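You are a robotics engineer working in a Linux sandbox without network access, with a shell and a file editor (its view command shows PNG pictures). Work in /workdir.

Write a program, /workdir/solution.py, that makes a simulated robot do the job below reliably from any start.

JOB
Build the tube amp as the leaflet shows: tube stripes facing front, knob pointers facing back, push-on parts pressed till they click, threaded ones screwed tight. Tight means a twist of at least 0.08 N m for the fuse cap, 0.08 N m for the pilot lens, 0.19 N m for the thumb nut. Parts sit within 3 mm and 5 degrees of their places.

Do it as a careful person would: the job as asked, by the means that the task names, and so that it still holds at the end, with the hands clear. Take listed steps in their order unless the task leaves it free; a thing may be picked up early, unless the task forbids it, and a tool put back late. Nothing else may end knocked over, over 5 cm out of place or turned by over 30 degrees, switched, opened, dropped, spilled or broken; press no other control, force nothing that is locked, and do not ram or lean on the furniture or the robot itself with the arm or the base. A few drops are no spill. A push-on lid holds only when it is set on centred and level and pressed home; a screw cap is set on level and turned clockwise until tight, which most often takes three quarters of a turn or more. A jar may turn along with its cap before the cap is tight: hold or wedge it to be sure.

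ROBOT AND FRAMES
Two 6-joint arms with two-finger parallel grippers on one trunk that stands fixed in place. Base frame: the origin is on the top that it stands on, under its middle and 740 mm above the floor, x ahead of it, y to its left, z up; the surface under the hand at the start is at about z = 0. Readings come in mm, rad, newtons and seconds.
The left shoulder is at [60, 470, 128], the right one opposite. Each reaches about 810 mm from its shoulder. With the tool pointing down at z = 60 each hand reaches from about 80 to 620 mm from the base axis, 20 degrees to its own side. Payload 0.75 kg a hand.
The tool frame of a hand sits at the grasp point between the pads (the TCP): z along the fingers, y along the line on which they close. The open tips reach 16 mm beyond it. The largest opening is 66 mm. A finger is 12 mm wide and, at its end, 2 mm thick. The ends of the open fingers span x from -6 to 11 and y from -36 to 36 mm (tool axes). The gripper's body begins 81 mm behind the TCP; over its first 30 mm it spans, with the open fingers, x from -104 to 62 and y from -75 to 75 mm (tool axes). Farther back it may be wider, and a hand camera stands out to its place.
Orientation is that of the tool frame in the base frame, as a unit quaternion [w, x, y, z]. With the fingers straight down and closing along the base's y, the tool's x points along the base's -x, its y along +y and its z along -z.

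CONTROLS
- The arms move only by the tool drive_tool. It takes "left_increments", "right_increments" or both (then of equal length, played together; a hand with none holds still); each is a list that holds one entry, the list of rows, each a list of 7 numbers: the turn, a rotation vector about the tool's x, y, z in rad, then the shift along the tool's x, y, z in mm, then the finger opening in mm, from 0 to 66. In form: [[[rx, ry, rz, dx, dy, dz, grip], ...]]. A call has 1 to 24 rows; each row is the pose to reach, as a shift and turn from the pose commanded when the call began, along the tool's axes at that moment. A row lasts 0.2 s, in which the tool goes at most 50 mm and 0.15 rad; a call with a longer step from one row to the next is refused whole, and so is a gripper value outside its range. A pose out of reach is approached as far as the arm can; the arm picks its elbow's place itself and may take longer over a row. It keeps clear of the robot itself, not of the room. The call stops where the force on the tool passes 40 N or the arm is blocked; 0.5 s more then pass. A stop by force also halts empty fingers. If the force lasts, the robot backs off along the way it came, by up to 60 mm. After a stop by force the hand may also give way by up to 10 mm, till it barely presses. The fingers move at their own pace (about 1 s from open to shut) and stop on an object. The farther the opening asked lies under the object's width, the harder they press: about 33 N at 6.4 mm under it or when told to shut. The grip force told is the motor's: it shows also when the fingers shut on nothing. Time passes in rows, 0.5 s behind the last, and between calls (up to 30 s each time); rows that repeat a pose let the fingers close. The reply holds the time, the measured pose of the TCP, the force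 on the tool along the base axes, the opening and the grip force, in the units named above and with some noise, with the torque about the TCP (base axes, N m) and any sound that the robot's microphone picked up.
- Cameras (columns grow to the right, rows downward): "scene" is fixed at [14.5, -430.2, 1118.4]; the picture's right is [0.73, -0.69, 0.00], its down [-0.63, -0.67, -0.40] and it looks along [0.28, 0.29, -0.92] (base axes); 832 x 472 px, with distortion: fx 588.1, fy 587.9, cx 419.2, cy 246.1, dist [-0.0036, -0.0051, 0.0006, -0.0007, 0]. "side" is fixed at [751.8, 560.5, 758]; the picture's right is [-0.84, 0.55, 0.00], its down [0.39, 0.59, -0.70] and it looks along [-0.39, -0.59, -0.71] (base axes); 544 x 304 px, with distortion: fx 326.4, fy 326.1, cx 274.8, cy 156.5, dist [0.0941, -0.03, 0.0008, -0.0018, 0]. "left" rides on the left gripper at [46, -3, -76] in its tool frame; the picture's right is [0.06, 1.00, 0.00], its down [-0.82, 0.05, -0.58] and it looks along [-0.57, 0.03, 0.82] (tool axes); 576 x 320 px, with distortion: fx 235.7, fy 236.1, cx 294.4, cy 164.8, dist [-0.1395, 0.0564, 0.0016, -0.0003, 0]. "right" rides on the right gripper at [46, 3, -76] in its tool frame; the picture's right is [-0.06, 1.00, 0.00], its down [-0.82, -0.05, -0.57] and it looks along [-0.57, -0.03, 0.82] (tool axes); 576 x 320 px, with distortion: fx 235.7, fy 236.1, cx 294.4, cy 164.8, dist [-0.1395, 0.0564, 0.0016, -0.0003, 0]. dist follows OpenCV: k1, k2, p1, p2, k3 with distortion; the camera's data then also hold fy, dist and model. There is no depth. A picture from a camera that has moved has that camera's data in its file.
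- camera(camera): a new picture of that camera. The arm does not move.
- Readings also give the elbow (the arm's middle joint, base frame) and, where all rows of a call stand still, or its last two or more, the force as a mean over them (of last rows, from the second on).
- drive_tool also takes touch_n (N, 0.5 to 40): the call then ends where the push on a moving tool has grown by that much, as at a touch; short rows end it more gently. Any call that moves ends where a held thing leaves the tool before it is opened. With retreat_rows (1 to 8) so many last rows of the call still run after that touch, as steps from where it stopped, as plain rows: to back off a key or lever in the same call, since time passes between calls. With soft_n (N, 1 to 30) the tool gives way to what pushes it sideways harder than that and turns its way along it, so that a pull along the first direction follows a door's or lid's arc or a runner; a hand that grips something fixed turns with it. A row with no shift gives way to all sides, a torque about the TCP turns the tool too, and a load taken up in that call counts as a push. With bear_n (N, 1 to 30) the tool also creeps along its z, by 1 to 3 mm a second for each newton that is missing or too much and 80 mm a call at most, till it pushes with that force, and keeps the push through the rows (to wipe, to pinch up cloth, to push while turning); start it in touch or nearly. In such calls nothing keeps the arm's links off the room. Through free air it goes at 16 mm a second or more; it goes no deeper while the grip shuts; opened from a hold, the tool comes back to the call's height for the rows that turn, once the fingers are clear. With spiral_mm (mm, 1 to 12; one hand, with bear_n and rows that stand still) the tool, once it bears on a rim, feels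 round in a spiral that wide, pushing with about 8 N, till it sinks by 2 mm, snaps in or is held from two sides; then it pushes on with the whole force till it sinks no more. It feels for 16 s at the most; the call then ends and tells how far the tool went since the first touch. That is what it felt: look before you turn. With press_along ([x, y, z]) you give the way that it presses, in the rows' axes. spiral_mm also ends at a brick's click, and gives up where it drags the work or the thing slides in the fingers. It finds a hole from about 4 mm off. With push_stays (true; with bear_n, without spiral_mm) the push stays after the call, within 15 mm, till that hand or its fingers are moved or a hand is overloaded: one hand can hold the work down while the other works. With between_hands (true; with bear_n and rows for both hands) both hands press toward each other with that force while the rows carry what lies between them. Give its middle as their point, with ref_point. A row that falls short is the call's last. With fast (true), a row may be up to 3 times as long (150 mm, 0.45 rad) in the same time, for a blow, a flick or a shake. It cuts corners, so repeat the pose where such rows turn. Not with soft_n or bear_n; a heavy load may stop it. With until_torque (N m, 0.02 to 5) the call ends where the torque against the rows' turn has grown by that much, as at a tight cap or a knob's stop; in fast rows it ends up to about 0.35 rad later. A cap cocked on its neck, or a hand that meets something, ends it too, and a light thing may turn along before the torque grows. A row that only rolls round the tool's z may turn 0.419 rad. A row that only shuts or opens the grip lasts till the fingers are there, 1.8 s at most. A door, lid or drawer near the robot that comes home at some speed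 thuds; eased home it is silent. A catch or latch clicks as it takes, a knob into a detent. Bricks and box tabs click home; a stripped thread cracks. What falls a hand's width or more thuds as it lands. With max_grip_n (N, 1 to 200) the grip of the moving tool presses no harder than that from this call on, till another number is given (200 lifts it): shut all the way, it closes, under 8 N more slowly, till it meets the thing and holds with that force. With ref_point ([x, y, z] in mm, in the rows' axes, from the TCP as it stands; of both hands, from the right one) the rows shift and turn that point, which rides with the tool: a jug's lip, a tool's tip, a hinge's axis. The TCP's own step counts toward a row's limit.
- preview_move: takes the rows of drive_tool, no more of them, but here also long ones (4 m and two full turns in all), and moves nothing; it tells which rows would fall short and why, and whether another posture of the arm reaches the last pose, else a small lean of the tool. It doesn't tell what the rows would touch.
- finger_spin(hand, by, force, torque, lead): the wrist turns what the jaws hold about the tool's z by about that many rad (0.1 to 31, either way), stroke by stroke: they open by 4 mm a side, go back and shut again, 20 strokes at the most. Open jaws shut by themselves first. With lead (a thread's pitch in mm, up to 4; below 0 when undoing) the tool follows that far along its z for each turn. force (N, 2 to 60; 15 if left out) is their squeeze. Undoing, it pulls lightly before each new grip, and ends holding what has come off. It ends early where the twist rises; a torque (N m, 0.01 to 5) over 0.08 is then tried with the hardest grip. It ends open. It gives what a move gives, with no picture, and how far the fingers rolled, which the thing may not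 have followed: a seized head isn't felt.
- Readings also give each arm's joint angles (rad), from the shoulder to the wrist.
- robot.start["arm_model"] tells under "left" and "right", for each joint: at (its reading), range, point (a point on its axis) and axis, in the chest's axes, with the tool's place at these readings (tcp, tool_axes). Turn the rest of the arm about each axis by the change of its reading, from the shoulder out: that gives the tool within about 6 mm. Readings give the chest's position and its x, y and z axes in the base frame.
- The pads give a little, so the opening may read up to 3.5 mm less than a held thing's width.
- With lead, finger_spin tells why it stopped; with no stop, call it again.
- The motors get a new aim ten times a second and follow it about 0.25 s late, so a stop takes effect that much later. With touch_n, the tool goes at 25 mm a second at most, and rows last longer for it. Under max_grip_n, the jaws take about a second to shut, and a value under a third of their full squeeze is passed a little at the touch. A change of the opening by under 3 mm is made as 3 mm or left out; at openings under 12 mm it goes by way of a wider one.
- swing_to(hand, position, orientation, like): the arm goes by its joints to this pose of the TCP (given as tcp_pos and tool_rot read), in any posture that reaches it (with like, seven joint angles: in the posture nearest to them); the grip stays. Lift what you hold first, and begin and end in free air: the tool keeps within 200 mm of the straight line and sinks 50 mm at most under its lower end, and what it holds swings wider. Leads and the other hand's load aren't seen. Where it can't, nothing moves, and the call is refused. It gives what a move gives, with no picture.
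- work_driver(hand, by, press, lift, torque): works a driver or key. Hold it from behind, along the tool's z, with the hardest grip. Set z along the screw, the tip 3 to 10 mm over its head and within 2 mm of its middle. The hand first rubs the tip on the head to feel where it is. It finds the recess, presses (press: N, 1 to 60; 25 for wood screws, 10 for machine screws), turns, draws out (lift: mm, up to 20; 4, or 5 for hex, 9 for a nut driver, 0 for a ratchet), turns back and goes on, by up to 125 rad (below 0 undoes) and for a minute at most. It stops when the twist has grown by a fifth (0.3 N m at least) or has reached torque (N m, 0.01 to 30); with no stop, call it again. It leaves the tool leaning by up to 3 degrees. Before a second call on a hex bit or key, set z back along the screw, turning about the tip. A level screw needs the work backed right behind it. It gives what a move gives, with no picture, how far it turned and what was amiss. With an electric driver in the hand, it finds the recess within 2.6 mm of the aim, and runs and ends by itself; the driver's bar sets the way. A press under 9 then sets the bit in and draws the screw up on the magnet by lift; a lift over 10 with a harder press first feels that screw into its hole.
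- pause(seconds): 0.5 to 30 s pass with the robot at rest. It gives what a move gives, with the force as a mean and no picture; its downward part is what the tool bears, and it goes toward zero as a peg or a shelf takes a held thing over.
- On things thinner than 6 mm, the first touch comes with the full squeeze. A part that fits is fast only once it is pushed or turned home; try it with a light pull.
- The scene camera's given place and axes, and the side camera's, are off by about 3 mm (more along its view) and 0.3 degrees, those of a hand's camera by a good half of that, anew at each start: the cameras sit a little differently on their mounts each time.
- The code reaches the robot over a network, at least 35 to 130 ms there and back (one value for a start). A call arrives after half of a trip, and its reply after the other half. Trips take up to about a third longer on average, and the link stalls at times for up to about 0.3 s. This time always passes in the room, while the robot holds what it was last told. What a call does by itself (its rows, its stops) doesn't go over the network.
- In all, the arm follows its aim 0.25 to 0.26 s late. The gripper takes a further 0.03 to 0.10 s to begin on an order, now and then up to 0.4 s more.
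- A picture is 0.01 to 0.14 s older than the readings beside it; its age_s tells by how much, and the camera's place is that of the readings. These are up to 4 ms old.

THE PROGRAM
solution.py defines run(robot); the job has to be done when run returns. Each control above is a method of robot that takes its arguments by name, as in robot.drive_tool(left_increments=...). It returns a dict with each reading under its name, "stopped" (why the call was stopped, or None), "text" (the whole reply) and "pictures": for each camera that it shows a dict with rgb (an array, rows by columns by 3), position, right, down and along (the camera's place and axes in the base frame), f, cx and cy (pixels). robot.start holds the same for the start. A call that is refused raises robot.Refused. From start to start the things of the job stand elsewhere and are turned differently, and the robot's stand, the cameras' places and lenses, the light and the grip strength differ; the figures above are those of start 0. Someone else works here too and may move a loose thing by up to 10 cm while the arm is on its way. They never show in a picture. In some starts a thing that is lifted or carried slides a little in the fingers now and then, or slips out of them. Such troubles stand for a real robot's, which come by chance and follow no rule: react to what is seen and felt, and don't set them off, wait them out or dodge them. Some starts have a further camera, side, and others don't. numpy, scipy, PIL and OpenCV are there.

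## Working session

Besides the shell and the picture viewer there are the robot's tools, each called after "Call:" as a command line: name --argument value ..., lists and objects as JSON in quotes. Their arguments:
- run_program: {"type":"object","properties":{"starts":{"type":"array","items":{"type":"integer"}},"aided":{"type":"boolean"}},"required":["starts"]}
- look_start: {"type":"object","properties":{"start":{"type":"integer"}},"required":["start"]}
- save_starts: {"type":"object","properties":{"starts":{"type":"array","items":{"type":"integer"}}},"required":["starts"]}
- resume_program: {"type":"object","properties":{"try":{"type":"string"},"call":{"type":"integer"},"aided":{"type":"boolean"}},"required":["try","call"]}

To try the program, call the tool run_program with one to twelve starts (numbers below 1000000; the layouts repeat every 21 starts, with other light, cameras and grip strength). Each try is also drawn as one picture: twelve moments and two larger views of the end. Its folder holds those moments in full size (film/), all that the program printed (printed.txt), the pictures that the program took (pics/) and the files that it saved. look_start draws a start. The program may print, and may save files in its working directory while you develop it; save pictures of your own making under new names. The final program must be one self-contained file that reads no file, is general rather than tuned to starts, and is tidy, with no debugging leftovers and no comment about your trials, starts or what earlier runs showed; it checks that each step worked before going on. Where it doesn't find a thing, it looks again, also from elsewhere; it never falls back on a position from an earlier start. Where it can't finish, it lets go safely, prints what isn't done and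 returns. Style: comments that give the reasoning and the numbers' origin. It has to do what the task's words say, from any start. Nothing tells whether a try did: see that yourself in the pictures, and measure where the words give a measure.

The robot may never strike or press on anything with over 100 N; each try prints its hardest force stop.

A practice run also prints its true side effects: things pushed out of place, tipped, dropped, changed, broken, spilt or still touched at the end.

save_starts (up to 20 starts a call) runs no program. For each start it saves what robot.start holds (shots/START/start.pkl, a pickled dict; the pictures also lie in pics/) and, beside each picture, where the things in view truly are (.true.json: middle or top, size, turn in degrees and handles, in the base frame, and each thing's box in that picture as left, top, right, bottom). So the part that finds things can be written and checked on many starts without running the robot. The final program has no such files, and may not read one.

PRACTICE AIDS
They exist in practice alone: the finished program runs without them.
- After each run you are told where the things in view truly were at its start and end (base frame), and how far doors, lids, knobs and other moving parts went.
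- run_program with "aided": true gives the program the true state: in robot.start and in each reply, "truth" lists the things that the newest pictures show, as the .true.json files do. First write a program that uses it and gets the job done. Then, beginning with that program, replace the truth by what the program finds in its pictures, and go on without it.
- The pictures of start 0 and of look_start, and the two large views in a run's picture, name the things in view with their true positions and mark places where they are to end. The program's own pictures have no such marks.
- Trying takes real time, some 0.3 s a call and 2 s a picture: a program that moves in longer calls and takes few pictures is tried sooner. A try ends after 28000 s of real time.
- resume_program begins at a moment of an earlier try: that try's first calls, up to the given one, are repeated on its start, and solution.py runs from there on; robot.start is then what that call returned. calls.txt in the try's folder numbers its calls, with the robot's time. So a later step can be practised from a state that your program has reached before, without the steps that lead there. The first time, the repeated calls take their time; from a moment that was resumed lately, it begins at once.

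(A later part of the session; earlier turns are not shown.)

```bash
cd /workdir; cat src/f_cell.py; cat x/dev.py x/s2.py; cat build.py
```

```text
# ------------------------------------------------------------------------------------------------
# The work cell: what stands where, and ways through it
# ------------------------------------------------------------------------------------------------

TABLE = box((-150, 900), (-900, 900), (-100, 0))
# The stretch of table that the arms can work on.
FIELD_X, FIELD_Y = (80, 580), (-580, 560)


def rod(start, end, radius):
    middle = aligned(pose(np.add(start, end) / 2), np.subtract(end, start))
    return Solid(middle, np.array([radius, radius, norm(np.subtract(end, start)) / 2]), True)


class Cell:
    def __init__(self, robot):
        self.robot = robot
        self.arms = [Arm(robot, side) for side in ("left", "right")]
        self.random = np.random.default_rng(1)
        # The scene camera's pole rises from the origin; each arm stands on a foot under its shoulder.
        self.furniture = [TABLE, cylinder(0, 0, (0, 90), 55), rod((0, 0, 50), robot.start["pictures"]["scene"]["position"], 35)]
        self.furniture += [cylinder(*arm.shoulder[:2], zs, radius) for arm in self.arms for zs, radius in (((0, 25), 110), ((0, 130), 75))]
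        self.chassis = Stand(CHASSIS, [CHASSIS_BODY, *CHASSIS_FITTINGS])
        self.boards = [Stand(TUBE_BOARD, [BOARD_BODY, *TUBE_BOARD_FITTINGS]), Stand(KNOB_BOARD, [BOARD_BODY, *KNOB_BOARD_FITTINGS])]
        self.leaflet = Stand(LEAFLET, [LEAFLET_BODY])
        self.parts = []
        self.unseen = [box(FIELD_X, FIELD_Y, (0, STUD_TOP)), box((480, 700), (-660, -170), (0, 300))]  # may hold things not yet found
        self.mistakes = []  # kind and place of what looked like a part only from afar

    def things(self, but=()):
        """The solids of all that stands on the table."""
        return [solid for thing in [self.chassis, *self.boards, self.leaflet, *self.parts] if thing not in but for solid in thing.solids()]

    def solids(self, arm, but=()):
        """All that this arm must keep clear of."""
        other = self.arms[1 - self.arms.index(arm)]
        joints = [place_of(frame) for frame in joint_frames(other.shoulder, other.joints)]
        links = [rod(joints[1], joints[2], 50), rod(joints[2], joints[4], 50), box((-105, 65), (-78, 78), (-230, TIP)).moved(other.tool)]
        return self.furniture + self.unseen + links + self.things(but)

    def gaps(self, arm, joints, opening, solids, load=None):
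        """The least gap between the solids and the arm, its hand and its load (spheres in tool axes)."""
        spheres = hand_spheres(opening) if load is None else np.vstack([hand_spheres(opening), load])
        links, radii = arm_spheres(arm.shoulder, joints)
        return np.minimum(clearance(solids, apply(arm.tool_at(joints), spheres[:, :3]), spheres[:, 3]),
                          clearance(solids, links[..., 4:, :], radii[4:]))

    def route(self, arm, goal, solids, load=None):
        """Joint angles, a row apart, on a free way to the goal: straight if it can be, else by places high up."""
        ends, opening = np.array([arm.joints, goal]), max(arm.opening, arm.width)
        # The hand strays some 10 mm from a fast path; near the ends it may be as close to things as it is there.
        end_gaps = self.gaps(arm, ends, opening, solids, load)

        def leg(start, end):
            frames = arm.tool_at(np.linspace(start, end, 13))
            steps = twist_between(frames[:-1], frames[1:])
            rows = 12 * max(norm(steps[:, :3], axis=1).max() / 0.12, norm(steps[:, 3:], axis=1).max() / 36, 0.1)
            return np.linspace(start, end, 2 * int(np.ceil(rows)) + 1)[1:]

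        def free(path):
            away = norm(place_of(arm.tool_at(path))[:, None] - place_of(arm.tool_at(ends)), axis=-1)
            needed = np.minimum((end_gaps - 2 + 0.25 * away).min(1), 22)
            return np.all(self.gaps(arm, path, opening, solids, load) >= needed)

        def raised(joints, height):
            """The same wrist angles with the wrist that much higher, drawn in where it must be."""
            wrist = place_of(joint_frames(arm.shoulder, joints)[4]) - arm.shoulder + height * Z
            wrist[:2] *= min(1.0, np.sqrt(max(570 ** 2 - wrist[2] ** 2, 1)) / norm(wrist[:2]))
            out = np.r_[solve_joints(np.zeros(3), pose(wrist - WRIST_TO_TCP * Z) @ HAND_DOWN)[:3], joints[3:]]
            out[4] -= (out[1:3].sum() - joints[1:3].sum()) * np.cos(joints[3])
            return np.clip(out, JOINT_LOW, JOINT_HIGH)

        heights = sorted(itertools.product((0, 40, 90, 160), repeat=2), key=sum)
        ways = [[raised(end, height) for end, height in zip(ends, pair) if height] for pair in heights]
        for _ in range(60):
            first, last = (raised(end, self.random.uniform(20, 220)) for end in ends)
            between = first + self.random.uniform() * (last - first) + self.random.normal(0, [0.2, 0.2, 0.2, 0.3, 0.4, 0.5])
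            ways.append([first, np.clip(between, JOINT_LOW, JOINT_HIGH), last])
        for stops in ways:
            stops = [arm.joints, *stops, goal]
            path = np.vstack([leg(start, end) for start, end in zip(stops, stops[1:])])
            if free(path):
                return path[1::2]
        raise Trouble(f"no free way for the {arm.side} arm")

    def travel(self, arm, joints, load=None):
        stopped = arm.follow(self.route(arm, joints, self.solids(arm), load), rest=1)
        if stopped:
            raise Trouble(f"the {arm.side} arm was stopped on its way: {stopped}")

    def park(self, arm):
        """Beside its own foot an arm is out of the other's way and out of the scene camera's view of the table."""
        joints = arm.joints_for(shift(200, np.sign(arm.shoulder[1]) * 560, 300) @ HAND_DOWN)
        if np.abs(joints - arm.joints).max() > 0.15:
            self.travel(arm, joints)

    def viewpoints(self, arm, targets, distances, tilts, count=150):
        """Free postures that aim the hand's camera at one of the targets, from a distance and at an angle from
        straight above within these bounds. Gives their joint angles and camera poses."""
        n, random = 8000, self.random
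        about = turn(Z, random.uniform(0, 2 * np.pi, n))
        cameras = about @ turn(Y, rad(random.uniform(*tilts, n))) @ turn(Z, random.uniform(0, 2 * np.pi, n)) @ HAND_DOWN
        aim = cameras[:, :3, :3] @ unit(np.array([0, -0.25, 1]))  # the fingers cover part of the picture's lower half
        cameras[:, :3, 3] = random.choice(np.reshape(targets, (-1, 3)), n) - aim * random.uniform(*distances, (n, 1))
        joints = arm.joints_for(cameras @ inv(arm.mount))
        keep = np.flatnonzero(joint_slack(joints) > 0.03)[:3 * count]
        if len(keep):
            keep = keep[self.gaps(arm, joints[keep], arm.opening, self.solids(arm)) >= 18][:count]
        return joints[keep], cameras[keep]

    def look_from_best(self, arm, joints, merits):
        """Takes a picture from the posture of the highest merit, less a little for the way there."""
        for i in np.argsort(0.1 * np.abs(joints - arm.joints).max(1) - merits)[:4]:
            try:
                self.travel(arm, joints[i])
                return self.look(arm)
            except Trouble:
                continue
        raise Trouble(f"the {arm.side} arm finds no place to look from")

    def look(self, arm):
        """A picture by the hand's camera. Where it shows the chassis, that tells the arm's errors and
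        how far the chassis has slid: a Kalman update of both."""
        view, chassis = arm.picture(), self.chassis

        def seen_through_errors():
            """The twist of the chassis that the picture would show for each error and each slide."""
            lever = carried(place_of(chassis.frame) - place_of(arm.tool @ arm.mount))
            return np.hstack([-lever @ arm.error_slopes(), np.eye(6)]), lever

        slopes, lever = seen_through_errors()
        doubt, unmodelled = block_diag(arm.doubt, chassis.doubt), lever @ VIEW_ERROR @ lever.T
        prior = slopes @ doubt @ slopes.T + unmodelled
        found = fit(view, CHASSIS, chassis.frame, 2 * prior, self.things()[1:])
        # Right fits hit 60 to 90 percent of the marks, wrong ones under 40.
        view.tracked = found is not None and found.hits >= 40 and found.share >= 0.5
        if view.tracked:
            seen, noise = found.alone(chassis.frame, 2 * prior)
            noise += unmodelled + spread((0.25, 0.25, 0.05), 0.15)  # a model error, as for all things
            seen, errors, frame, change = inv(view.frame) @ nudged(chassis.frame, seen), arm.errors, chassis.frame, np.zeros(24)
            for _ in range(2):
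                slopes, _ = seen_through_errors()
                gain = doubt @ slopes.T @ inv(slopes @ doubt @ slopes.T + noise)
                change = gain @ (twist_between(chassis.frame, arm.tool @ arm.mount @ seen) + slopes @ change)
                arm.errors, chassis.frame = errors + change[:18], nudged(frame, change[18:])
            doubt = (np.eye(24) - gain @ slopes) @ doubt
            arm.doubt, chassis.doubt = doubt[:18, :18], doubt[18:, 18:]
            arm.locate(view)
        return view

    def calibrate(self, arm):
        """Looks at the chassis from the postures that tell most about the arm's errors. Gives the views."""
        targets = apply(self.chassis.frame, grid((-120, 120), (-70, 40), 10).reshape(-1, 3) + PLATE * Z)
        joints, _ = self.viewpoints(arm, targets, (170, 300), (0, 50))
        views = []
        while sum(view.tracked for view in views) < 7:  # after seven the next view is foreseen within 0.5 mm
            if len(views) > 14:
                raise Trouble(f"the {arm.side} camera does not make out the chassis")
            news = [np.linalg.slogdet(np.eye(6) + inv(4 * VIEW_ERROR) @ slopes @ arm.doubt @ slopes.T)[1]
                    for slopes in map(arm.error_slopes, joints)]
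            views.append(self.look_from_best(arm, joints, 0.4 * np.array(news)))
            joints = joints[np.abs(joints - arm.joints).max(1) > 0.15]
        return views

    def survey(self, arm, xs, ys, times=3):
        """Takes pictures till the table within these bounds has been seen so many times from near, as far as the arm can."""
        def sighted(camera):
            """Marks the points that lie in the picture's upper part or between the fingers."""
            x, y, z = np.moveaxis((points - camera[..., None, :3, 3]) @ camera[..., :3, :3], -1, 0)
            steep = camera[..., None, 2, 3] > 0.62 * np.sqrt(x * x + y * y + z * z)
            return steep & (z < 380) & (y > -0.62 * z) & (np.abs(x) < 1.1 * z) & ((y < -0.12 * z) | (y < 0.6 * z) & (np.abs(x) < 0.25 * z))

        points = self.places(xs, ys)[::5, ::5].reshape(-1, 3)
        points = points[clearance(self.obstacles(self.parts), points[:, None] + 10 * Z, 0) > 0]
        joints, cameras = self.viewpoints(arm, points, (210, 310), (0, 35), 300)
        sights, views = sighted(cameras), []
        wanted = times * sights.any(0).astype(float)
        while len(views) < 5 * times and len(joints) and (wanted > 0).mean() > 0.04:
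            merits = (sights * wanted ** 2).sum(1)
            views.append(self.look_from_best(arm, joints, 3 * merits / merits.max()))
            wanted = np.maximum(wanted - sighted(views[-1].frame), 0)
            fresh = norm(place_of(cameras) - views[-1].eye, axis=1) > 70
            joints, cameras, sights = joints[fresh], cameras[fresh], sights[fresh]
        return views

    def get_to_know(self):
        """Finds chassis and boards in the scene camera's picture, learns the arms' errors and finds the parts."""
        for arm in self.arms:
            self.park(arm)
        scene = [View(self.robot.camera(camera="scene")["pictures"]["scene"], "scene")]
        self.chassis.search(scene, (180, 480), (-200, 120))
        self.chassis.doubt = np.zeros((6, 6))  # it defines the world till it is touched
        self.boards[0].search(scene, (240, 440), (140, 360))
        self.boards[1].search(scene, (240, 440), (-480, -280))
        self.unseen[0] = box(FIELD_X, FIELD_Y, (0, 110))  # a tube in its ring is 103 high
        views = []
        for arm, ys in zip(self.arms, ((20, FIELD_Y[1]), (FIELD_Y[0], -20))):
            fresh = self.calibrate(arm) + self.survey(arm, FIELD_X, ys)
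            self.park(arm)
            for view in fresh:
                arm.locate(view)
            views += fresh
        self.leaflet.search([view for view in views if view.eye[1] < -150], (460, 580), (-480, -340), (-16, 17))
        self.find_parts(views, FIELD_X, FIELD_Y)
        self.unseen = []

    def places(self, xs, ys):
        """A grid of the places within these bounds on which something may rest."""
        places = grid(xs, ys, 4)
        for stand in (*self.boards, self.chassis):
            body = stand.solids()[0]
            places[body.distance(places + Z) < 0, 2] = 2 * body.half[2]
        return places

    def homes(self, kind):
        """The poses in which the boards hold parts of this kind."""
        tubes, knobs = (board.frame for board in self.boards)
        rings = {"small tube": (tubes, SMALL_RINGS, 10.5), "power tube": (tubes, BIG_RINGS, 10), "rectifier": (tubes, BIG_RINGS, 10),
                 "fuse cap": (knobs, [FUSE_RING], 8.7), "pilot lens": (knobs, [LENS_RING], 9), "guard": (knobs, [(0, -60)], 20)}
        board, places, height = rings.get(kind.name, (None, [], 0))
        return [board @ shift(*at, height) for at in places]

    def obstacles(self, but=()):
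        """The solids in which no part can be: all but the tops that it may rest on."""
        fittings = [solid for board in self.boards for solid in board.solids()[1:]]
        return self.furniture[1:] + fittings + self.things([*but, *self.boards])

    def find_parts(self, views, xs, ys):
        """Adds the parts that are missing from the list, as far as these views show them within the bounds."""
        for stand in (*self.boards, self.leaflet):
            for view in views:
                if norm(view.eye - place_of(stand.frame)) < 450:
                    stand.refine(view, self.things([stand]))
        places = self.places(xs, ys)
        weights = view_weights(views, places + 15 * Z, self.things())
        for kind in KINDS.values():
            missing = kind.count - sum(part.kind is kind for part in self.parts)
            for score, frame in seek(kind, views, places, weights, self.obstacles(), self.homes(kind), self.random) if missing else ():
                part, others = Part(kind, frame), [solid for other in self.parts for solid in other.solids()]
                fresh = all(kind is not mistaken or norm(part.core - place) > 12 for mistaken, place in self.mistakes)
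                if missing and score > 0.25 and fresh and kind.fits_among(others, frame, 5):
                    part.score = score
                    self.parts.append(part)
                    missing -= 1

    def look_closely(self, arm, part, earlier):
        """A picture of the part from near, from another side than the earlier ones and so that its ends and mark show."""
        joints, cameras = self.viewpoints(arm, part.core, (125, 190), (0, 62))
        eyes = place_of(cameras)
        sights, others = unit(eyes - part.core), self.things([part])
        points = apply(part.frame, np.r_[part.kind.spheres[:, :3], [part.kind.core * Z]])
        hidden = np.array([np.any([solid.hides(points, eye, 3) for solid in others if solid.half.min() > 5], 0).mean() for eye in eyes])
        apart = np.min([angle_between(sights, view.eye - part.core) for view in earlier] + [np.full(len(eyes), rad(55))], 0)
        slant = np.abs(np.sin(2 * angle_between(sights, axis_of(part.frame))))
        merits = 2 * apart + slant - 4 * hidden - norm(eyes - part.core, axis=1) / 150
        if isinstance(part.shape, Marked):
            merits += 1.5 * part.kind.shape.shows_mark(apply(inv(part.frame), eyes))
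        return self.look_from_best(arm, joints, merits)

    def inspect(self, arm, part):
        """Takes close pictures till the part's pose is beyond doubt. Drops it from the list if it isn't there."""
        kind, views = part.kind, []
        while len(views) < 6:
            views.append(self.look_closely(arm, part, views))
            if len(views) < 2:
                continue
            places, others = self.places(*(part.core[:2, None] + [-8, 8])), self.things([part])
            found = seek(kind, views, places, view_weights(views, places + 15 * Z, others), self.obstacles([part]), [part.frame], self.random)
            score, frame = found[0]
            rival = max([other for other, way in found if axis_of(way) @ axis_of(frame) < 0.5], default=0)
            part.frame, part.doubt, part.shape = frame, spread(4, 2), kind.shape
            shares = [part.refine(view, others) for view in views]
            mark = part.find_mark(views, others) if part.marked else 1
            part.log = (len(views), score, rival, shares, mark)
            if mark > 0.35 and part.marked:
                for view in views:
                    part.refine(view, others)
            elif part.marked:
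                part.shape = kind.shape
            if len(views) > 2 and score < 0.4:
                break
            if score > 0.45 and mark > 0.35 and (score > rival + 0.05 or len(views) > 3):
                return
        self.parts.remove(part)
        self.mistakes.append((kind, part.core))
        raise Trouble(f"the {kind.name} is not where it seemed to be")


# ---- development wrapper: logs pictures, calls and state
import pickle,time,sys,os,json,traceback,builtins
np.set_printoptions(precision=1,suppress=True,linewidth=220)
LOG=[];SNAP=[];TR=open('trace.txt','w') if __name__!='core' else sys.stdout;DEV={}
TNAMES={'tube shield':'shield','filter capacitor':'capacitor','power tube':'power tube','rectifier tube':'rectifier','small tube':'small tube','amp knob':'knob','tube guard':'guard'}
def trace(*a): print(f"[{DEV['robot'].n}]",*a,file=TR,flush=True)
def things(r):
    t=r.get('truth');return t if isinstance(t,list) or t is None else t['things']
def extra(r):
    L=[l for l in r['text'].split('\n') if not l.startswith(('left_','right_','time','chest','truth','stops so')) and 'joints allow' not in l]
    return ' | '.join(l[:300].split('; the commanded')[0] for l in L if l.strip())
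def stack(): return '>'.join(f.name for f in traceback.extract_stack() if f.filename==stack.__code__.co_filename and f.name not in('stack','call','run','wrapped','drive','follow','glide','<lambda>','run0','<module>','logged_look'))
class Logged:
    def __init__(s,robot): s.r=robot;s.start=robot.start;s.n=0;s.last=robot.start;s.truth=things(robot.start);DEV['robot']=s
    def __getattr__(s,name):
        f=getattr(s.r,name)
        if name=='Refused': return f
        def call(**kw):
            r=f(**kw);s.n+=1;s.truth=things(r) or s.truth
            if name!='camera':
                s.last=r;h='left' if 'left_increments' in kw else 'right';o={k:(np.round(v,2).tolist() if isinstance(v,list) else v) for k,v in kw.items() if 'increments' not in k}
                a=DEV['cell'].arms[h=='right'] if 'cell' in DEV else None;rows=kw.get(h+'_increments',[[]])[0]
                q=r[h+'_tool_rot'];R=Rotation.from_quat([*q[1:],q[0]]).as_matrix();T=a.tool_at(solve_joints(a.shoulder,pose(r[h+'_tcp_pos'],R))) if a else np.eye(4)
                if a and a.__dict__.get('errors') is not None and DEV['cell'].chassis.frame is not None: T=inv(DEV['cell'].chassis.frame)@T
                trace('   ',h[0],stack()[-48:],len(rows),o or '',f"t{r['time']:.0f} p{place_of(T)} w{r[h+'_width']} F{np.array(r[h+'_ft_force'])} Tz{np.dot(r[h+'_wrist_torque'],R[:,2]):.2f}",extra(r))
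            return r
        return call
def state(c):
    return dict(call=DEV['robot'].n,arms=[{k:np.copy(getattr(a,k)) for k in('errors','doubt','friction','opening','nominal_mount','shoulder')} for a in c.arms],
      stands=[(s.frame,s.doubt) for s in(c.chassis,*c.boards,c.leaflet)],unseen=bool(c.unseen),
      parts=[dict(kind=p.kind.name,frame=p.frame,doubt=p.doubt.copy(),hold=p.hold,seat=p.seat,marked=isinstance(p.shape,Marked)) for p in c.parts])
def restore(c,st):
    for a,d in zip(c.arms,st['arms']):
        for k,v in d.items(): setattr(a,k,v if v.ndim else float(v))
    for s,(f,d) in zip((c.chassis,*c.boards,c.leaflet),st['stands']): s.frame,s.doubt=f,d
    c.parts=[];c.unseen=[]
    for d in st['parts']:
        p=Part(KINDS[d['kind']],d['frame']);p.doubt,p.hold,p.seat=d['doubt'],d['hold'],d['seat'];c.parts.append(p)
        if d['marked']: p.shape=Marked(p.kind.shape)
_look=Cell.look
def logged_look(c,arm):
    v=_look(c,arm);LOG.append(dict(state(c),side=arm.side,frame=v.frame,vdoubt=v.doubt,joints=v.joints,tracked=v.tracked,width=arm.width,tool=arm.tool,tag=stack(),truth=DEV['robot'].truth))
    trace('  look',arm.side[0],stack()[-60:],'tracked' if v.tracked else '');return v
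Cell.look=logged_look
_init=Cell.__init__
def _i(c,robot): _init(c,robot);DEV['cell']=c
Cell.__init__=_i
def truth_of(p,frame=None):
    c=DEV['cell'];T=DEV['robot'].truth
    if not T: return ''
    DEV['tc']=tc=([t for t in T if t['name']=='amp chassis'] or [DEV.get('tc')])[0]
    if tc is None: return ''
    g=c.chassis.frame@inv(shift(*tc['centre'][:2])@turn(Z,rad(tc['yaw']))@shift(0,1));f=inv(g)@(p.frame if frame is None else frame)
    mid=apply(f,[[0,0,p.kind.height/2]])[0];ts=sorted([t for t in T if TNAMES.get(t['name'])==p.kind.name],key=lambda t:norm(mid-t['centre']))
    if not ts or norm(mid-ts[0]['centre'])>60: return ''
    t=ts[0];return f"TRUE-est {t['centre']-mid} tilt {t['tilt']}/{np.degrees(angle_between(axis_of(f),Z)):.0f}"+(f" yaw {np.degrees(wrap(rad(t['yaw'])-yaw_of(f))):.0f}" if p.marked or not p.kind.round else '')
def describe(p): return f"{p.kind.name}@{p.core.round()} ax{(axis_of(p.frame)*100).round()}"
def dump(): pickle.dump(dict(log=LOG,snap=SNAP,start={k:x for k,x in DEV['robot'].start.items() if k!='pictures'}),open('log.pkl','wb'))
def run(robot):
    robot=Logged(robot);c=Cell(robot);t=time.time()
    try:
        c.get_to_know();SNAP.append(state(c));print('views',len(LOG),'t',round(time.time()-t),'parts',len(c.parts))
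        for p in sorted(c.parts,key=lambda p:(p.core[1]>0,p.kind.name)):
            arm=c.arms[int(p.core[1]<0)];other=c.arms[int(p.core[1]>=0)];c.park(other);before=describe(p);n=len(LOG)
            if p.kind.name in('small tube','knob') and sum(q.kind is p.kind and hasattr(q,'log') for q in c.parts)>0: continue
            try: c.inspect(arm,p);ok='ok'
            except Trouble as e: ok=str(e);print(before,ok)
            trace('INSPECT',n,before,f'{p.score:.2f}','->',describe(p),ok,[np.round(np.array(x,float)*100) for x in getattr(p,'log',[])],truth_of(p))
        SNAP.append(state(c));print(round(time.time()-t))
    finally: dump()
import sys,glob,re
def core():
    return ''.join(open(f).read() for f in sorted(glob.glob('/workdir/src/*.py')))
if __name__=='__main__':
    s=core()
    open('/workdir/core.py','w').write(s)
    for extra in sys.argv[1:]: s+='\n'+open(extra).read()
    open('/workdir/solution.py','w').write(s.rstrip()+'\n')
    compile(s,'solution.py','exec'); print(len(s.splitlines()),'lines')
```

```bash
cd /workdir; cat x/base.py x/e5.py x/e6.py; for s in 0 5 8; do grep INSPECT runs/023_start$s/trace.txt | cut -c1-260; echo; done
```

```text
import pickle,time
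np.set_printoptions(precision=1,suppress=True,linewidth=200)
LOG=[]
def things(r):
    t=r['truth']; return t if isinstance(t,list) else t['things']
class P0:
    def __init__(s,t):
        s.name=t['name'];s.size=np.array(t['size']);s.held=False;s.set(t)
    def set(s,t):
        s.t=t;s.frame=pose(t['centre'])@turn(Z,rad(t['yaw']))
        if t['tilt']>45: s.frame=s.frame@turn(Y,np.pi/2)
    def solids(s): return [] if s.held else [Solid(s.frame,s.size/2,s.name!='tube guard')]
    def spheres(s):
        r=s.size[0]/2;h=s.size[2]/2
        if s.name=='tube guard': return np.array([(x,y,0,8) for x in np.linspace(-112,112,15) for y in(-16,0,16)])
        return np.array([(0,0,z,min(r,h)) for z in np.linspace(-max(h-r,0),max(h-r,0),5)])
def extra(r):
    L=[l for l in r['text'].split('\n') if not l.startswith(('left_','right_','time','chest','truth','stops so')) and 'joints allow' not in l]
    return ' | '.join(l[:400].split('; the commanded')[0] for l in L if l.strip())
def say(a,tag): print(f"  {tag}: t={a.reply['time']} tcp={place_of(a.tool)} w={a.width} F={a.force} T={np.array(a.reply[a.side+'_wrist_torque'])*100} {extra(a.reply)}")
class Resumed:
    def __init__(s,robot):
        s.r=robot;st=dict(robot.pause(seconds=2));P={}
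        for c in('left','right','scene'): r=robot.camera(camera=c);P.update(r['pictures'])
        if 'truth' in r: st['truth']=r['truth']
        st['pictures']=P;st['arm_model']={h:{'point':[0,[60,y,0]]} for h,y in(('left',470),('right',-470))};s.start=st
    def __getattr__(s,n): return getattr(s.r,n)
class Lab(Cell):
    def __init__(s,robot):
        if 'arm_model' not in robot.start or robot.start.get('time',1)>0: robot=Resumed(robot)
        super().__init__(robot); T=things(robot.start)
        t=[x for x in T if x['name']=='amp chassis'][0]
        s.place_chassis(shift(*t['centre'][:2])@turn(Z,rad(t['yaw']))@shift(0,1))
        s.parts=[P0(x) for x in T if x['name']!='amp chassis']
        s.L,s.R=s.arms
    def named(s,n): return [p for p in s.parts if p.name==n]
    def refresh(s,r=None):
        r=r or s.robot.camera(camera='scene');T=things(r)
        for p in s.parts:
            same=[q for q in s.parts if q.name==p.name];ts=[t for t in T if t['name']==p.name]
            if len(ts)==len(same): p.set(ts[same.index(p)])
    def look(s,arm,tag=''):
        cam=s.robot.camera;box_=[]
        class Rb:
            def camera(_,camera): box_.append(cam(camera=camera));return box_[0]
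        rb=arm.robot;arm.robot=Rb()
        try: v=super().look(arm)
        finally: arm.robot=rb
        s.refresh(box_[0])
        LOG.append(dict(tag=tag,side=arm.side,pic=box_[0]['pictures'][arm.side],frame=v.frame,tool=v.tool,width=arm.width,truth=things(box_[0]),chassis=s.chassis,tracked=v.tracked,err=[(a.errors,a.doubt) for a in s.arms]))
        return v
    def scene(s,tag='',c='scene'):
        r=s.robot.camera(camera=c);s.refresh(r);LOG.append(dict(tag=tag,side=c,pic=r['pictures'][c],truth=things(r),chassis=s.chassis))
    def go(s,arm,T,load=None,but=()):
        q=arm.joints_for(T);assert joint_slack(q)>-0.05,q
        st=arm.follow(s.route(arm,q,s.solids(but),load),rest=1)
        if st: say(arm,'route');raise Trouble(st)
    def park(s,arm): s.go(arm,shift(200,np.sign(arm.shoulder[1])*560,300)@HAND_DOWN)
    def calibrate(s,arm,n=7):
        rng=s.random;N=1500
        tgt=apply(s.chassis,np.c_[rng.uniform(-80,100,N),rng.uniform(-70,20,N),np.full(N,PLATE)])
        az=rng.uniform(0,7,N);R=pose(rotation=rotation(np.c_[np.cos(az),np.sin(az),0*az]*rad(rng.uniform(0,55,N))[:,None]))@turn(Z,rng.uniform(0,7,N))@HAND_DOWN
        cam=R@arm.mount;T=pose(tgt-axis_of(cam)*rng.uniform(170,300,N)[:,None]-place_of(cam))@R;q=arm.joints_for(T)
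        q=q[(joint_slack(q)>0.05)&(axis_of(cam)[:,2]<-0.6)&(place_of(T)[:,2]>170)];q=q[s.gaps(arm,q,66,s.solids())>=25][:120]
        for i in range(n):
            here=arm.joints;sc=[]
            for x in q:
                arm.joints=x;A=arm.error_slopes();C=A@arm.doubt@A.T;sc.append(np.linalg.slogdet(np.eye(6)+inv(spread(.15,.5))@C)[1]-0.25*np.abs(x-here).max())
            arm.joints=here;arm.follow(s.route(arm,q[np.argmax(sc)],s.solids()),rest=1);s.look(arm,'cal')
    def best(s,arm,frame,h,beta,opening,but,psis=range(0,360,10),x0=2.5,both=None):
        psis=np.array(list(psis));G=shift(0,0,h)@turn(Z,rad(psis))@turn(Y,rad(beta))@HAND_DOWN@shift(-x0)
        sc=0
        for F in [frame]+([both] if both is not None else []):
            q=arm.joints_for(F@G);sl=np.minimum(joint_slack(q),joint_slack(arm.joints_for(shift(0,0,30)@F@G@shift(0,0,-30))));q=np.nan_to_num(q)
            g=s.gaps(arm,q,opening,s.solids(but));sc=sc+np.where(sl>0,np.minimum(g,12)+20*np.minimum(sl,.4)-100*(g<1),-1e3)
        k=np.argmax(sc);return G[k] if sc[k]>-50 else None
    def pick(s,arm,part,G,force=200,opening=None,lift=45):
        T=part.frame@G;arm.opening=opening or min(part.size[1]+18,66)
        s.go(arm,shift(0,0,15)@T@shift(0,0,-45));s.look(arm,'pre '+part.name);T=part.frame@G
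        arm.glide(T@shift(0,0,-25));t=arm.reply['time'];arm.settle(T)
        arm.set_fingers(0,max_grip_n=force);say(arm,'grip');part.held=True
        part.hold=inv(arm.tool)@part.frame
        arm.glide(shift(0,0,lift)@arm.tool,step=8);s.look(arm,'held '+part.name)
    def inhand(s,arm,part):
        e=arm.tool@part.hold;print('  inhand err',np.array(part.t['centre'])-place_of(e),'yaw',round(np.degrees(wrap(rad(part.t['yaw'])-yaw_of(e))),1),'tilt',part.t['tilt'],round(np.degrees(angle_between(axis_of(e),Z)),1))
    def load(s,part): sp=part.spheres();return np.c_[apply(part.hold,sp[:,:3]),sp[:,3]]
    def rel(s,part):
        return f"{part.name} at {apply(inv(s.chassis),[part.t['centre']])[0]} yaw {np.degrees(wrap(rad(part.t['yaw'])-yaw_of(s.chassis))):.0f} tilt {part.t['tilt']}"
    def press(s,arm,n,rows=8,**kw):
        d=arm.tool[:3,:3].T@-Z;arm.drive(np.zeros((rows,6)),bear_n=n,press_along=d.tolist(),**kw);arm.friction=SAG.copy();say(arm,f'bear {n} {kw}')
    def release(s,arm,part,up=50):
        arm.set_fingers(arm.width+16);part.held=False;arm.glide(shift(0,0,up)@arm.tool@shift(0,0,-10));s.look(arm,'after '+part.name);print('  =>',s.rel(part))
def run(robot):
    import os;print(os.getcwd(),os.path.exists('/workdir/core.py'))
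    try: run2(robot)
    finally: pickle.dump(LOG,open('log.pkl','wb'))
def put(c,arm,p,seat,top,G2=None,off=(0,0,0),spiral=4,forces=(12,18,24),up=60):
    c.look(arm,'held');p.hold[:3,3]=apply(inv(arm.tool),[p.t['centre']])[0] if 0 else p.hold[:3,3]
    goal=c.chassis@shift(seat[0]+off[0],seat[1]+off[1],top+p.size[2]/2)@turn(Z,rad(off[2]))
    if G2 is not None: goal=goal@G2@p.hold
    T=goal@inv(p.hold)
    c.go(arm,shift(0,0,25)@T,c.load(p));c.look(arm,'hover '+p.name)
    p.hold[:3,3]=apply(inv(arm.tool),[p.t['centre']])[0];T=goal@inv(p.hold);tip=apply(p.hold,[[0,0,-p.size[2]/2]])[0]
    arm.glide(shift(0,0,12)@T);t=arm.reply['time'];arm.settle(shift(0,0,4)@T,tip);c.look(arm,'near '+p.name);print('  ',c.rel(p))
    ok=False
    for k,n in enumerate(forces):
        c.press(arm,n,rows=4 if spiral and k==0 else 10,**({'spiral_mm':spiral} if spiral and k==0 else {}));ok='snap' in arm.reply['text'];c.look(arm,'pressed');print('     ',c.rel(p)[len(p.name):])
        if ok: break
    c.release(arm,p,up);return ok
def tips(c,arm,p,beta,opening,forces=(15,22,30,0)):
    F=pose(p.t['centre']);G=c.best(arm,F,p.size[2]/2+3,beta,opening,[p],x0=2)
    if G is None: return
    T=F@G@shift(0,0,-TIP);arm.opening=opening;c.go(arm,shift(0,0,25)@T);arm.glide(shift(0,0,8)@T);arm.settle(T,(2,0,TIP))
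    for n in forces:
        if n: c.press(arm,n,rows=10)
        else: arm.glide(shift(0,0,-14)@arm.tool,step=1);say(arm,'push')
        ok='snap' in arm.reply['text'];c.look(arm,'tips');print('  ',c.rel(p))
        if ok: break
    arm.glide(shift(0,0,40)@arm.tool);c.look(arm,'after tips');print('  =>',c.rel(p))

def straight(c,arm,p,point,goal,forces=(8,14,20,26,30,30)):
    drift=np.zeros(3)
    for k,n in enumerate(forces):
        off=goal-apply(arm.tool,[point])[0];off[2]=0
        if k==0: off*=0
        Rm=arm.tool[:3,:3].T;row=np.r_[0,0,0,Rm@off*1.3]
        arm.drive(np.array([row/2]+[row]*7),bear_n=n,press_along=(Rm@-Z).tolist(),push_stays=True);arm.friction=SAG.copy()
        say(arm,f'straight {n} {(apply(arm.tool,[point])[0]-goal)[:2]}');ok='snap' in arm.reply['text'];c.refresh(arm.reply);print('     ',c.rel(p)[len(p.name):])
        if ok: return True
def tips2(c,arm,p,beta,opening):
    F=pose(p.t['centre']);G=c.best(arm,F,p.size[2]/2+3+TIP*np.cos(rad(beta)),beta,opening,[p],x0=2)
    if G is None: print('no pose');return
    G=shift(0,0,-TIP*np.cos(rad(beta)))@G
    T=F@G@shift(0,0,-TIP);arm.opening=opening;c.go(arm,shift(0,0,25)@T);arm.glide(shift(0,0,8)@T);arm.settle(T,(2,0,TIP))
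    if not straight(c,arm,p,(2,0,TIP),place_of(F)):
        arm.glide(shift(0,0,-6)@arm.tool,step=.5);say(arm,'push');c.refresh();print(c.rel(p))
    arm.glide(shift(0,0,40)@arm.tool);c.look(arm,'after tips');print('  =>',c.rel(p))
def manual(c,name,centre,size):
    p=P0(dict(name=name,centre=centre,size=size,yaw=0,tilt=0));c.parts.append(p);return p
def tq(a,tag,S=None):
    r=a.reply;T=np.array(r[a.side+'_wrist_torque']);Tr=joint_frames(a.shoulder,a.joints)[-1];print(f"  {tag}: p={place_of(a.tool)-(0 if S is None else np.r_[S[:2],0])} w={a.width} F={a.force} Tz={T@axis_of(Tr):.3f} q6={a.joints[5]:.2f} {extra(r)}")
def roll(a,ang,**kw):
    n=int(np.ceil(abs(ang)/.2));rows=np.zeros((n,6));rows[:,2]=np.linspace(0,ang,n+1)[1:];return a.drive(rows,**kw)
def sweep(c,arm,T,but):
    q=arm.joints_for(T);qs=np.tile(q,(59,1));qs[:,5]=np.linspace(-2.9,2.9,59);ok=c.gaps(arm,qs,34,c.solids(but))>2
    runs=[list(g) for k,g in itertools.groupby(range(59),lambda i:ok[i]) if k];r=max(runs,key=len);print('sweep',qs[r[0],5],qs[r[-1],5]);return qs[r[0]],qs[r[-1]]
def run2(robot):
    c=Lab(robot);L,R=c.L,c.R
    c.park(L);c.calibrate(R,7)
    p=manual(c,'lens',[330.5,-371.75,20.2],[24,24,8.3])
    S=c.chassis@shift(*LENS_AT,LENS_TOP+8+4.15);s=place_of(S)
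    G=c.best(R,p.frame,8,0,40,[p],both=None,psis=[0,10,-10],x0=0)
    c.pick(R,p,G,force=15,opening=42)
    qa,qb=sweep(c,R,pose(s)@shift(0,0,0)@inv(p.hold),[p]);T=R.tool_at(qa);T[:2,3]=s[:2]
    c.go(R,shift(0,0,25)@T,c.load(p));c.look(R,'hover');R.glide(shift(0,0,12)@T);R.settle(shift(0,0,3)@T,(0,0,20));c.look(R,'near');tq(R,'near',s)
    R.drive(np.zeros((8,6)),bear_n=5,push_stays=True);tq(R,'down',s);c.look(R,'down')
    for k in range(6):
        while R.joints[5]<qb[5]-.3:
            roll(R,min(1.05,qb[5]-R.joints[5]),bear_n=5,push_stays=True);tq(R,'roll',s)
        c.look(R,'stroke');R.friction=SAG.copy();z=place_of(R.tool)[2];T[2,3]=z
        R.opening=34;R.follow([R.joints]*3);R.glide(shift(0,0,25)@R.tool);c.look(R,'open')
        R.follow(np.linspace(R.joints,R.joints_for(shift(0,0,20)@T),20));c.look(R,'back');R.settle(T,across=.7);R.set_fingers(0,max_grip_n=15);tq(R,'grip',s)
def tq(a,tag,S=None):
    r=a.reply;T=np.array(r[a.side+'_wrist_torque']);Tr=joint_frames(a.shoulder,a.joints)[-1];print(f"  {tag}: p={place_of(a.tool)-(0 if S is None else np.r_[S[:2],0])} w={a.width} F={a.force} Tz={T@axis_of(Tr):.3f} q6={a.joints[5]:.2f} {extra(r)}")
def roll(a,ang,**kw):
    n=int(np.ceil(abs(ang)/.3));rows=np.zeros((n,6));rows[:,2]=np.linspace(0,ang,n+1)[1:];return a.drive(rows,**kw)
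def loadcal(c,d):
    for a,(e,C) in zip(c.arms,[l for l in pickle.load(open(f'/workdir/runs/{d}/log.pkl','rb')) if 'err' in l][-1]['err']): a.errors,a.doubt=e,C
def run2(robot):
    c=Lab(robot);L,R=c.L,c.R;loadcal(c,'020_start0');s=apply(c.chassis,[(*LENS_AT,0)])[0];T=R.tool;T[:2,3]=s[:2];R.opening=0
    for k in range(5):
        for j in range(2): roll(R,2.05,bear_n=8,push_stays=True);tq(R,'roll',s)
        c.look(R,'stroke');R.friction=SAG.copy()
        R.opening=34;R.follow([R.joints]*3);R.glide(shift(0,0,15)@R.tool);c.look(R,'open')
        R.follow(np.linspace(R.joints,R.joints_for(shift(0,0,15)@T),20));R.settle(T,across=.7);R.set_fingers(0,max_grip_n=25);tq(R,'grip',s)
    for k in range(4): R.glide(shift(0,0,3)@R.tool);tq(R,'pull',s)
    c.look(R,'stroke')
[127] INSPECT 43 fuse cap@[ 387. -275.   10.] ax[ -0. 100.  -7.] 0.44 -> fuse cap@[ 388. -275.   12.] ax[ -1. 100.  -0.] ok [np.float64(200.0), np.float64(55.0), np.float64(33.0), array([88., 84.]), np.float64(100.0)] 
[133] INSPECT 45 guard@[ 353. -455.   28.] ax[  0.   1. 100.] 0.76 -> guard@[ 352. -455.   28.] ax[ -0.   0. 100.] ok [np.float64(200.0), np.float64(68.0), np.float64(0.0), array([98., 94.]), np.float64(100.0)] TRUE-est [ 1.8 -1.   0.1] tilt 0/0 yaw -0
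[137] INSPECT 47 knob@[ 259. -326.   21.] ax[  6.  -5. 100.] 0.65 -> knob@[ 259. -326.   19.] ax[ -0.   1. 100.] ok [np.float64(200.0), np.float64(67.0), np.float64(44.0), array([89., 94.]), np.float64(79.0)] TRUE-est [ 1.  -1.4  0. ] tilt 0/1 yaw 4
[142] INSPECT 49 pilot lens@[ 334. -370.   27.] ax[-7. 11. 99.] 0.76 -> pilot lens@[ 335. -370.   24.] ax[ -0.   1. 100.] ok [np.float64(200.0), np.float64(63.0), np.float64(46.0), array([88., 79.]), np.float64(100.0)] 
[146] INSPECT 51 thumb nut@[ 190. -316.    9.] ax[ 4. 13. 99.] 0.70 -> thumb nut@[ 190. -316.    9.] ax[  1.  -2. 100.] ok [np.float64(200.0), np.float64(73.0), np.float64(59.0), array([92., 90.]), np.float64(100.0)] 
[152] INSPECT 53 thumb nut@[ 475. -344.   17.] ax[-31.  -7.  95.] 0.55 -> thumb nut@[ 475. -344.   17.] ax[  3.  -1. 100.] ok [np.float64(200.0), np.float64(59.0), np.float64(49.0), array([91., 89.]), np.float64(100.0)] 
[159] INSPECT 55 capacitor@[435. 160.  24.] ax[60. 80. -2.] 0.80 -> capacitor@[435. 159.  20.] ax[59. 81. -1.] ok [np.float64(200.0), np.float64(70.0), np.float64(60.0), array([90., 96.]), np.float64(100.0)] TRUE-est [ 0.3 -0.1  1.9] tilt 90/91
[168] INSPECT 57 capacitor@[403. 281.  23.] ax[ 98. -21.  -4.] 0.74 -> capacitor@[402. 282.  21.] ax[ 98. -19.  -1.] ok [np.float64(400.0), np.float64(65.0), np.float64(64.0), array([85., 92., 90., 94.]), np.float64(100.0)] TRUE-est [-0.9 -1.2  0.7] tilt 90/90
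[175] INSPECT 61 power tube@[311. 186.  70.] ax[  2.  -3. 100.] 0.60 -> power tube@[311. 186.  70.] ax[ -0.  -0. 100.] ok [np.float64(300.0), np.float64(58.0), np.float64(0.0), array([79., 84., 87.]), np.float64(65.0)] TRUE-est [-0.1 -1.2 -0.1] tilt 0/0 yaw 1
[183] INSPECT 64 power tube@[312. 249.  70.] ax[  6.   2. 100.] 0.53 -> power tube@[312. 248.  69.] ax[  0.  -0. 100.] ok [np.float64(400.0), np.float64(62.0), np.float64(0.0), array([87., 86., 75., 85.]), np.float64(73.0)] TRUE-est [-0.5 -1.3  0.2] tilt 0/0 y
[196] INSPECT 68 rectifier@[312. 310.  65.] ax[ -1.  -5. 100.] 0.43 -> rectifier@[312. 310.  65.] ax[  0.  -0. 100.] ok [np.float64(500.0), np.float64(52.0), np.float64(0.0), array([80., 77., 81., 76., 86.]), np.float64(70.0)] TRUE-est [-0.7 -1.1  0.3] tilt 0/
[200] INSPECT 73 shield@[375. 186.  38.] ax[ -0.   0. 100.] 0.75 -> shield@[375. 186.  40.] ax[  0.   0. 100.] ok [np.float64(200.0), np.float64(77.0), np.float64(68.0), array([99., 96.]), np.float64(100.0)] TRUE-est [-0.3 -1.1 -0.8] tilt 0/0
[208] INSPECT 75 shield@[432. 329.  22.] ax[-23. -97.  -1.] 0.68 -> shield@[430. 328.  23.] ax[-21. -98.   2.] ok [np.float64(300.0), np.float64(69.0), np.float64(61.0), array([88., 73., 79.]), np.float64(100.0)] TRUE-est [-0.3 -1.1  0.1] tilt 89/89
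[213] INSPECT 78 shield@[438. 216.  22.] ax[70. 71.  0.] 0.66 -> shield@[438. 216.  23.] ax[73. 69. -1.] ok [np.float64(200.0), np.float64(67.0), np.float64(55.0), array([92., 76.]), np.float64(100.0)] TRUE-est [-0.4 -1.2 -0.5] tilt 90/91
[218] INSPECT 80 small tube@[247. 248.  56.] ax[ -3.  -6. 100.] 0.52 -> small tube@[247. 248.  56.] ax[  0.   0. 100.] ok [np.float64(200.0), np.float64(56.0), np.float64(0.0), array([89., 88.]), np.float64(100.0)] TRUE-est [-0.3 -1.2  0. ] tilt 0/0

[132] INSPECT 44 fuse cap@[ 403. -272.   10.] ax[37. 93. -5.] 0.51 -> fuse cap@[ 404. -271.   13.] ax[36. 93.  6.] ok [np.float64(200.0), np.float64(55.0), np.float64(36.0), array([85., 58.]), np.float64(100.0)] 
[136] INSPECT 46 guard@[ 327. -444.   28.] ax[ -0.  -1. 100.] 0.76 -> guard@[ 327. -444.   28.] ax[ -0.  -0. 100.] ok [np.float64(200.0), np.float64(68.0), np.float64(0.0), array([90., 96.]), np.float64(100.0)] TRUE-est [-1.3 -0.8  0.3] tilt 0/0 yaw 0
[141] INSPECT 48 knob@[ 297. -315.   21.] ax[  6.   0. 100.] 0.71 -> knob@[ 297. -315.   19.] ax[  1.   3. 100.] ok [np.float64(200.0), np.float64(68.0), np.float64(54.0), array([86., 87.]), np.float64(78.0)] TRUE-est [-1.  -1.4  0.2] tilt 0/2 yaw 2
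[146] INSPECT 50 pilot lens@[ 389. -377.   26.] ax[ -7.   4. 100.] 0.79 -> pilot lens@[ 390. -377.   24.] ax[  4.  -3. 100.] ok [np.float64(200.0), np.float64(60.0), np.float64(49.0), array([85., 68.]), np.float64(100.0)] 
[151] INSPECT 52 thumb nut@[ 117. -330.   10.] ax[  1.   0. 100.] 0.76 -> thumb nut@[ 117. -329.    9.] ax[  2.  -2. 100.] ok [np.float64(200.0), np.float64(73.0), np.float64(59.0), array([90., 76.]), np.float64(100.0)] 
[156] INSPECT 54 thumb nut@[ 472. -313.   10.] ax[21. -3. 98.] 0.73 -> thumb nut@[ 472. -313.   10.] ax[24. -2. 97.] ok [np.float64(200.0), np.float64(67.0), np.float64(48.0), array([88., 80.]), np.float64(100.0)] 
[164] INSPECT 56 capacitor@[422. 419.  14.] ax[100.  10.   2.] 0.77 -> capacitor@[421. 418.  13.] ax[100.   8.  -1.] ok [np.float64(200.0), np.float64(73.0), np.float64(58.0), array([81., 91.]), np.float64(100.0)] TRUE-est [-0.3 -0.8  1.4] tilt 90/91
[169] INSPECT 58 capacitor@[486. 191.  17.] ax[ 83. -56.  -6.] 0.71 -> capacitor@[479. 195.  18.] ax[-83.  56.   5.] ok [np.float64(200.0), np.float64(65.0), np.float64(57.0), array([60., 66.]), np.float64(100.0)] TRUE-est [ 3.  -2.8  1. ] tilt 82/87
[183] INSPECT 60 power tube@[304. 186.  70.] ax[  1.   1. 100.] 0.54 -> power tube@[305. 186.  68.] ax[ -1.   0. 100.] the power tube is not where it seemed to be [np.float64(600.0), np.float64(51.0), np.float64(0.0), array([65., 77., 59., 56., 70., 58.]), np.
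[187] INSPECT 66 power tube@[305. 249.  70.] ax[  6.  -5. 100.] 0.51 -> power tube@[305. 248.  69.] ax[  1.  -1. 100.] ok [np.float64(200.0), np.float64(55.0), np.float64(0.0), array([73., 81.]), np.float64(68.0)] TRUE-est [-0.9 -0.8  0.5] tilt 0/1 yaw 1
[203] INSPECT 68 rectifier@[305. 310.  65.] ax[ -3.   0. 100.] 0.45 -> rectifier@[304. 310.  65.] ax[ -0.  -1. 100.] the rectifier is not where it seemed to be [np.float64(600.0), np.float64(49.0), np.float64(0.0), array([73., 75., 69., 69., 69., 71.]), np.flo
[208] INSPECT 74 shield@[368. 186.  39.] ax[  2.  -0. 100.] 0.79 -> shield@[368. 186.  39.] ax[ -0.  -0. 100.] ok [np.float64(200.0), np.float64(75.0), np.float64(66.0), array([90., 79.]), np.float64(100.0)] TRUE-est [-0.7 -0.7 -0.1] tilt 0/0
[213] INSPECT 76 shield@[368. 248.  39.] ax[  0.   0. 100.] 0.78 -> shield@[368. 248.  39.] ax[  0.   0. 100.] ok [np.float64(200.0), np.float64(74.0), np.float64(65.0), array([84., 87.]), np.float64(100.0)] TRUE-est [-0.7 -0.7  0.5] tilt 0/0
[218] INSPECT 78 shield@[429. 236.  23.] ax[-100.   -9.    0.] 0.64 -> shield@[429. 238.  23.] ax[-99. -10.   0.] ok [np.float64(200.0), np.float64(62.0), np.float64(50.0), array([71., 68.]), np.float64(100.0)] TRUE-est [-3.1  0.4  0.1] tilt 90/90
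[223] INSPECT 80 small tube@[243. 310.  58.] ax[ 10.   0. 100.] 0.54 -> small tube@[239. 310.  56.] ax[  1.   0. 100.] ok [np.float64(200.0), np.float64(55.0), np.float64(0.0), array([79., 88.]), np.float64(100.0)] TRUE-est [-1.3 -0.5  0.9] tilt 0/0

[125] INSPECT 43 fuse cap@[ 494. -308.    1.] ax[ 14.  -7. -99.] 0.41 -> fuse cap@[ 490. -305.    1.] ax[ -8.  19. -98.] the fuse cap is not where it seemed to be [np.float64(300.0), np.float64(36.0), np.float64(31.0), array([48., 62., 40.]), np.float64(100.0)
[131] INSPECT 46 guard@[ 349. -459.   28.] ax[  0.  -0. 100.] 0.73 -> guard@[ 350. -460.   29.] ax[ -0.   0. 100.] ok [np.float64(200.0), np.float64(68.0), np.float64(0.0), array([94., 99.]), np.float64(100.0)] TRUE-est [-4.7 -0.3 -0.6] tilt 0/0 yaw -1
[136] INSPECT 48 knob@[ 368. -330.   21.] ax[ 5.  9. 99.] 0.70 -> knob@[ 368. -331.   20.] ax[ -1.   1. 100.] ok [np.float64(200.0), np.float64(70.0), np.float64(49.0), array([91., 91.]), np.float64(82.0)] TRUE-est [-3.3 -0.  -0.8] tilt 0/1 yaw -2
[143] INSPECT 50 pilot lens@[ 384. -401.   15.] ax[  7. -18. -98.] 0.45 -> pilot lens@[ 383. -397.   14.] ax[  -0.   -2. -100.] the pilot lens is not where it seemed to be [np.float64(300.0), np.float64(31.0), np.float64(17.0), array([44., 49., 50.]), np.float
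[148] INSPECT 53 thumb nut@[ 184. -299.   10.] ax[  2.  10. 100.] 0.70 -> thumb nut@[ 184. -299.    9.] ax[  2.   2. 100.] ok [np.float64(200.0), np.float64(74.0), np.float64(56.0), array([90., 91.]), np.float64(100.0)] 
[152] INSPECT 55 thumb nut@[ 311. -389.   17.] ax[ 2. 13. 99.] 0.67 -> thumb nut@[ 311. -389.   18.] ax[  1.   2. 100.] ok [np.float64(200.0), np.float64(67.0), np.float64(49.0), array([94., 92.]), np.float64(100.0)] 
[158] INSPECT 57 capacitor@[453. 243.  22.] ax[ 99. -10.  -4.] 0.79 -> capacitor@[451. 243.  21.] ax[-99.  12.  -1.] ok [np.float64(200.0), np.float64(68.0), np.float64(61.0), array([90., 92.]), np.float64(100.0)] TRUE-est [ 0.1 -1.4  1.1] tilt 90/90
[162] INSPECT 59 capacitor@[487. 157.  15.] ax[ 19. -98.   0.] 0.72 -> capacitor@[488. 157.  13.] ax[ 17. -99.  -0.] ok [np.float64(200.0), np.float64(69.0), np.float64(61.0), array([96., 83.]), np.float64(100.0)] TRUE-est [ 0.  -0.5  0.6] tilt 90/90
[169] INSPECT 61 power tube@[302. 189.  69.] ax[ -1.  -2. 100.] 0.61 -> power tube@[303. 189.  69.] ax[  1.  -0. 100.] ok [np.float64(300.0), np.float64(56.0), np.float64(0.0), array([74., 81., 79.]), np.float64(67.0)] TRUE-est [-0.5 -0.1  0.1] tilt 0/1 yaw -0
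[176] INSPECT 64 power tube@[301. 251.  70.] ax[  2.  -1. 100.] 0.53 -> power tube@[302. 251.  70.] ax[ -0.  -1. 100.] ok [np.float64(300.0), np.float64(56.0), np.float64(0.0), array([79., 75., 81.]), np.float64(71.0)] TRUE-est [ 0.4  0.3 -0.1] tilt 0/0 yaw -2
[183] INSPECT 67 rectifier@[301. 313.  65.] ax[  1.   0. 100.] 0.54 -> rectifier@[302. 313.  66.] ax[  1.   0. 100.] ok [np.float64(300.0), np.float64(54.0), np.float64(0.0), array([79., 73., 82.]), np.float64(69.0)] TRUE-est [ 0.4 -0.1 -0. ] tilt 0/0 yaw -1
[187] INSPECT 70 shield@[372. 294.  23.] ax[74. 67. -1.] 0.70 -> shield@[373. 294.  23.] ax[73. 68.  1.] ok [np.float64(200.0), np.float64(67.0), np.float64(54.0), array([72., 87.]), np.float64(100.0)] TRUE-est [ 0.3 -0.1 -0.5] tilt 90/89
[193] INSPECT 72 shield@[421. 168.  23.] ax[-97.  25.  -1.] 0.67 -> shield@[421. 168.  24.] ax[-97.  25.  -0.] ok [np.float64(200.0), np.float64(72.0), np.float64(59.0), array([88., 74.]), np.float64(100.0)] TRUE-est [-0.7 -1.  -1.4] tilt 90/90
[198] INSPECT 74 shield@[434. 330.  21.] ax[-99. -15.  -2.] 0.65 -> shield@[433. 330.  23.] ax[-98. -19.   2.] ok [np.float64(200.0), np.float64(67.0), np.float64(58.0), array([68., 98.]), np.float64(100.0)] TRUE-est [ 0.6 -0.7  0. ] tilt 89/89
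[203] INSPECT 76 small tube@[238. 187.  56.] ax[  1.  -3. 100.] 0.51 -> small tube@[238. 188.  57.] ax[ -0.   0. 100.] ok [np.float64(200.0), np.float64(53.0), np.float64(0.0), array([81., 71.]), np.float64(100.0)] TRUE-est [-0.2  0.6 -0.3] tilt 0/0
```

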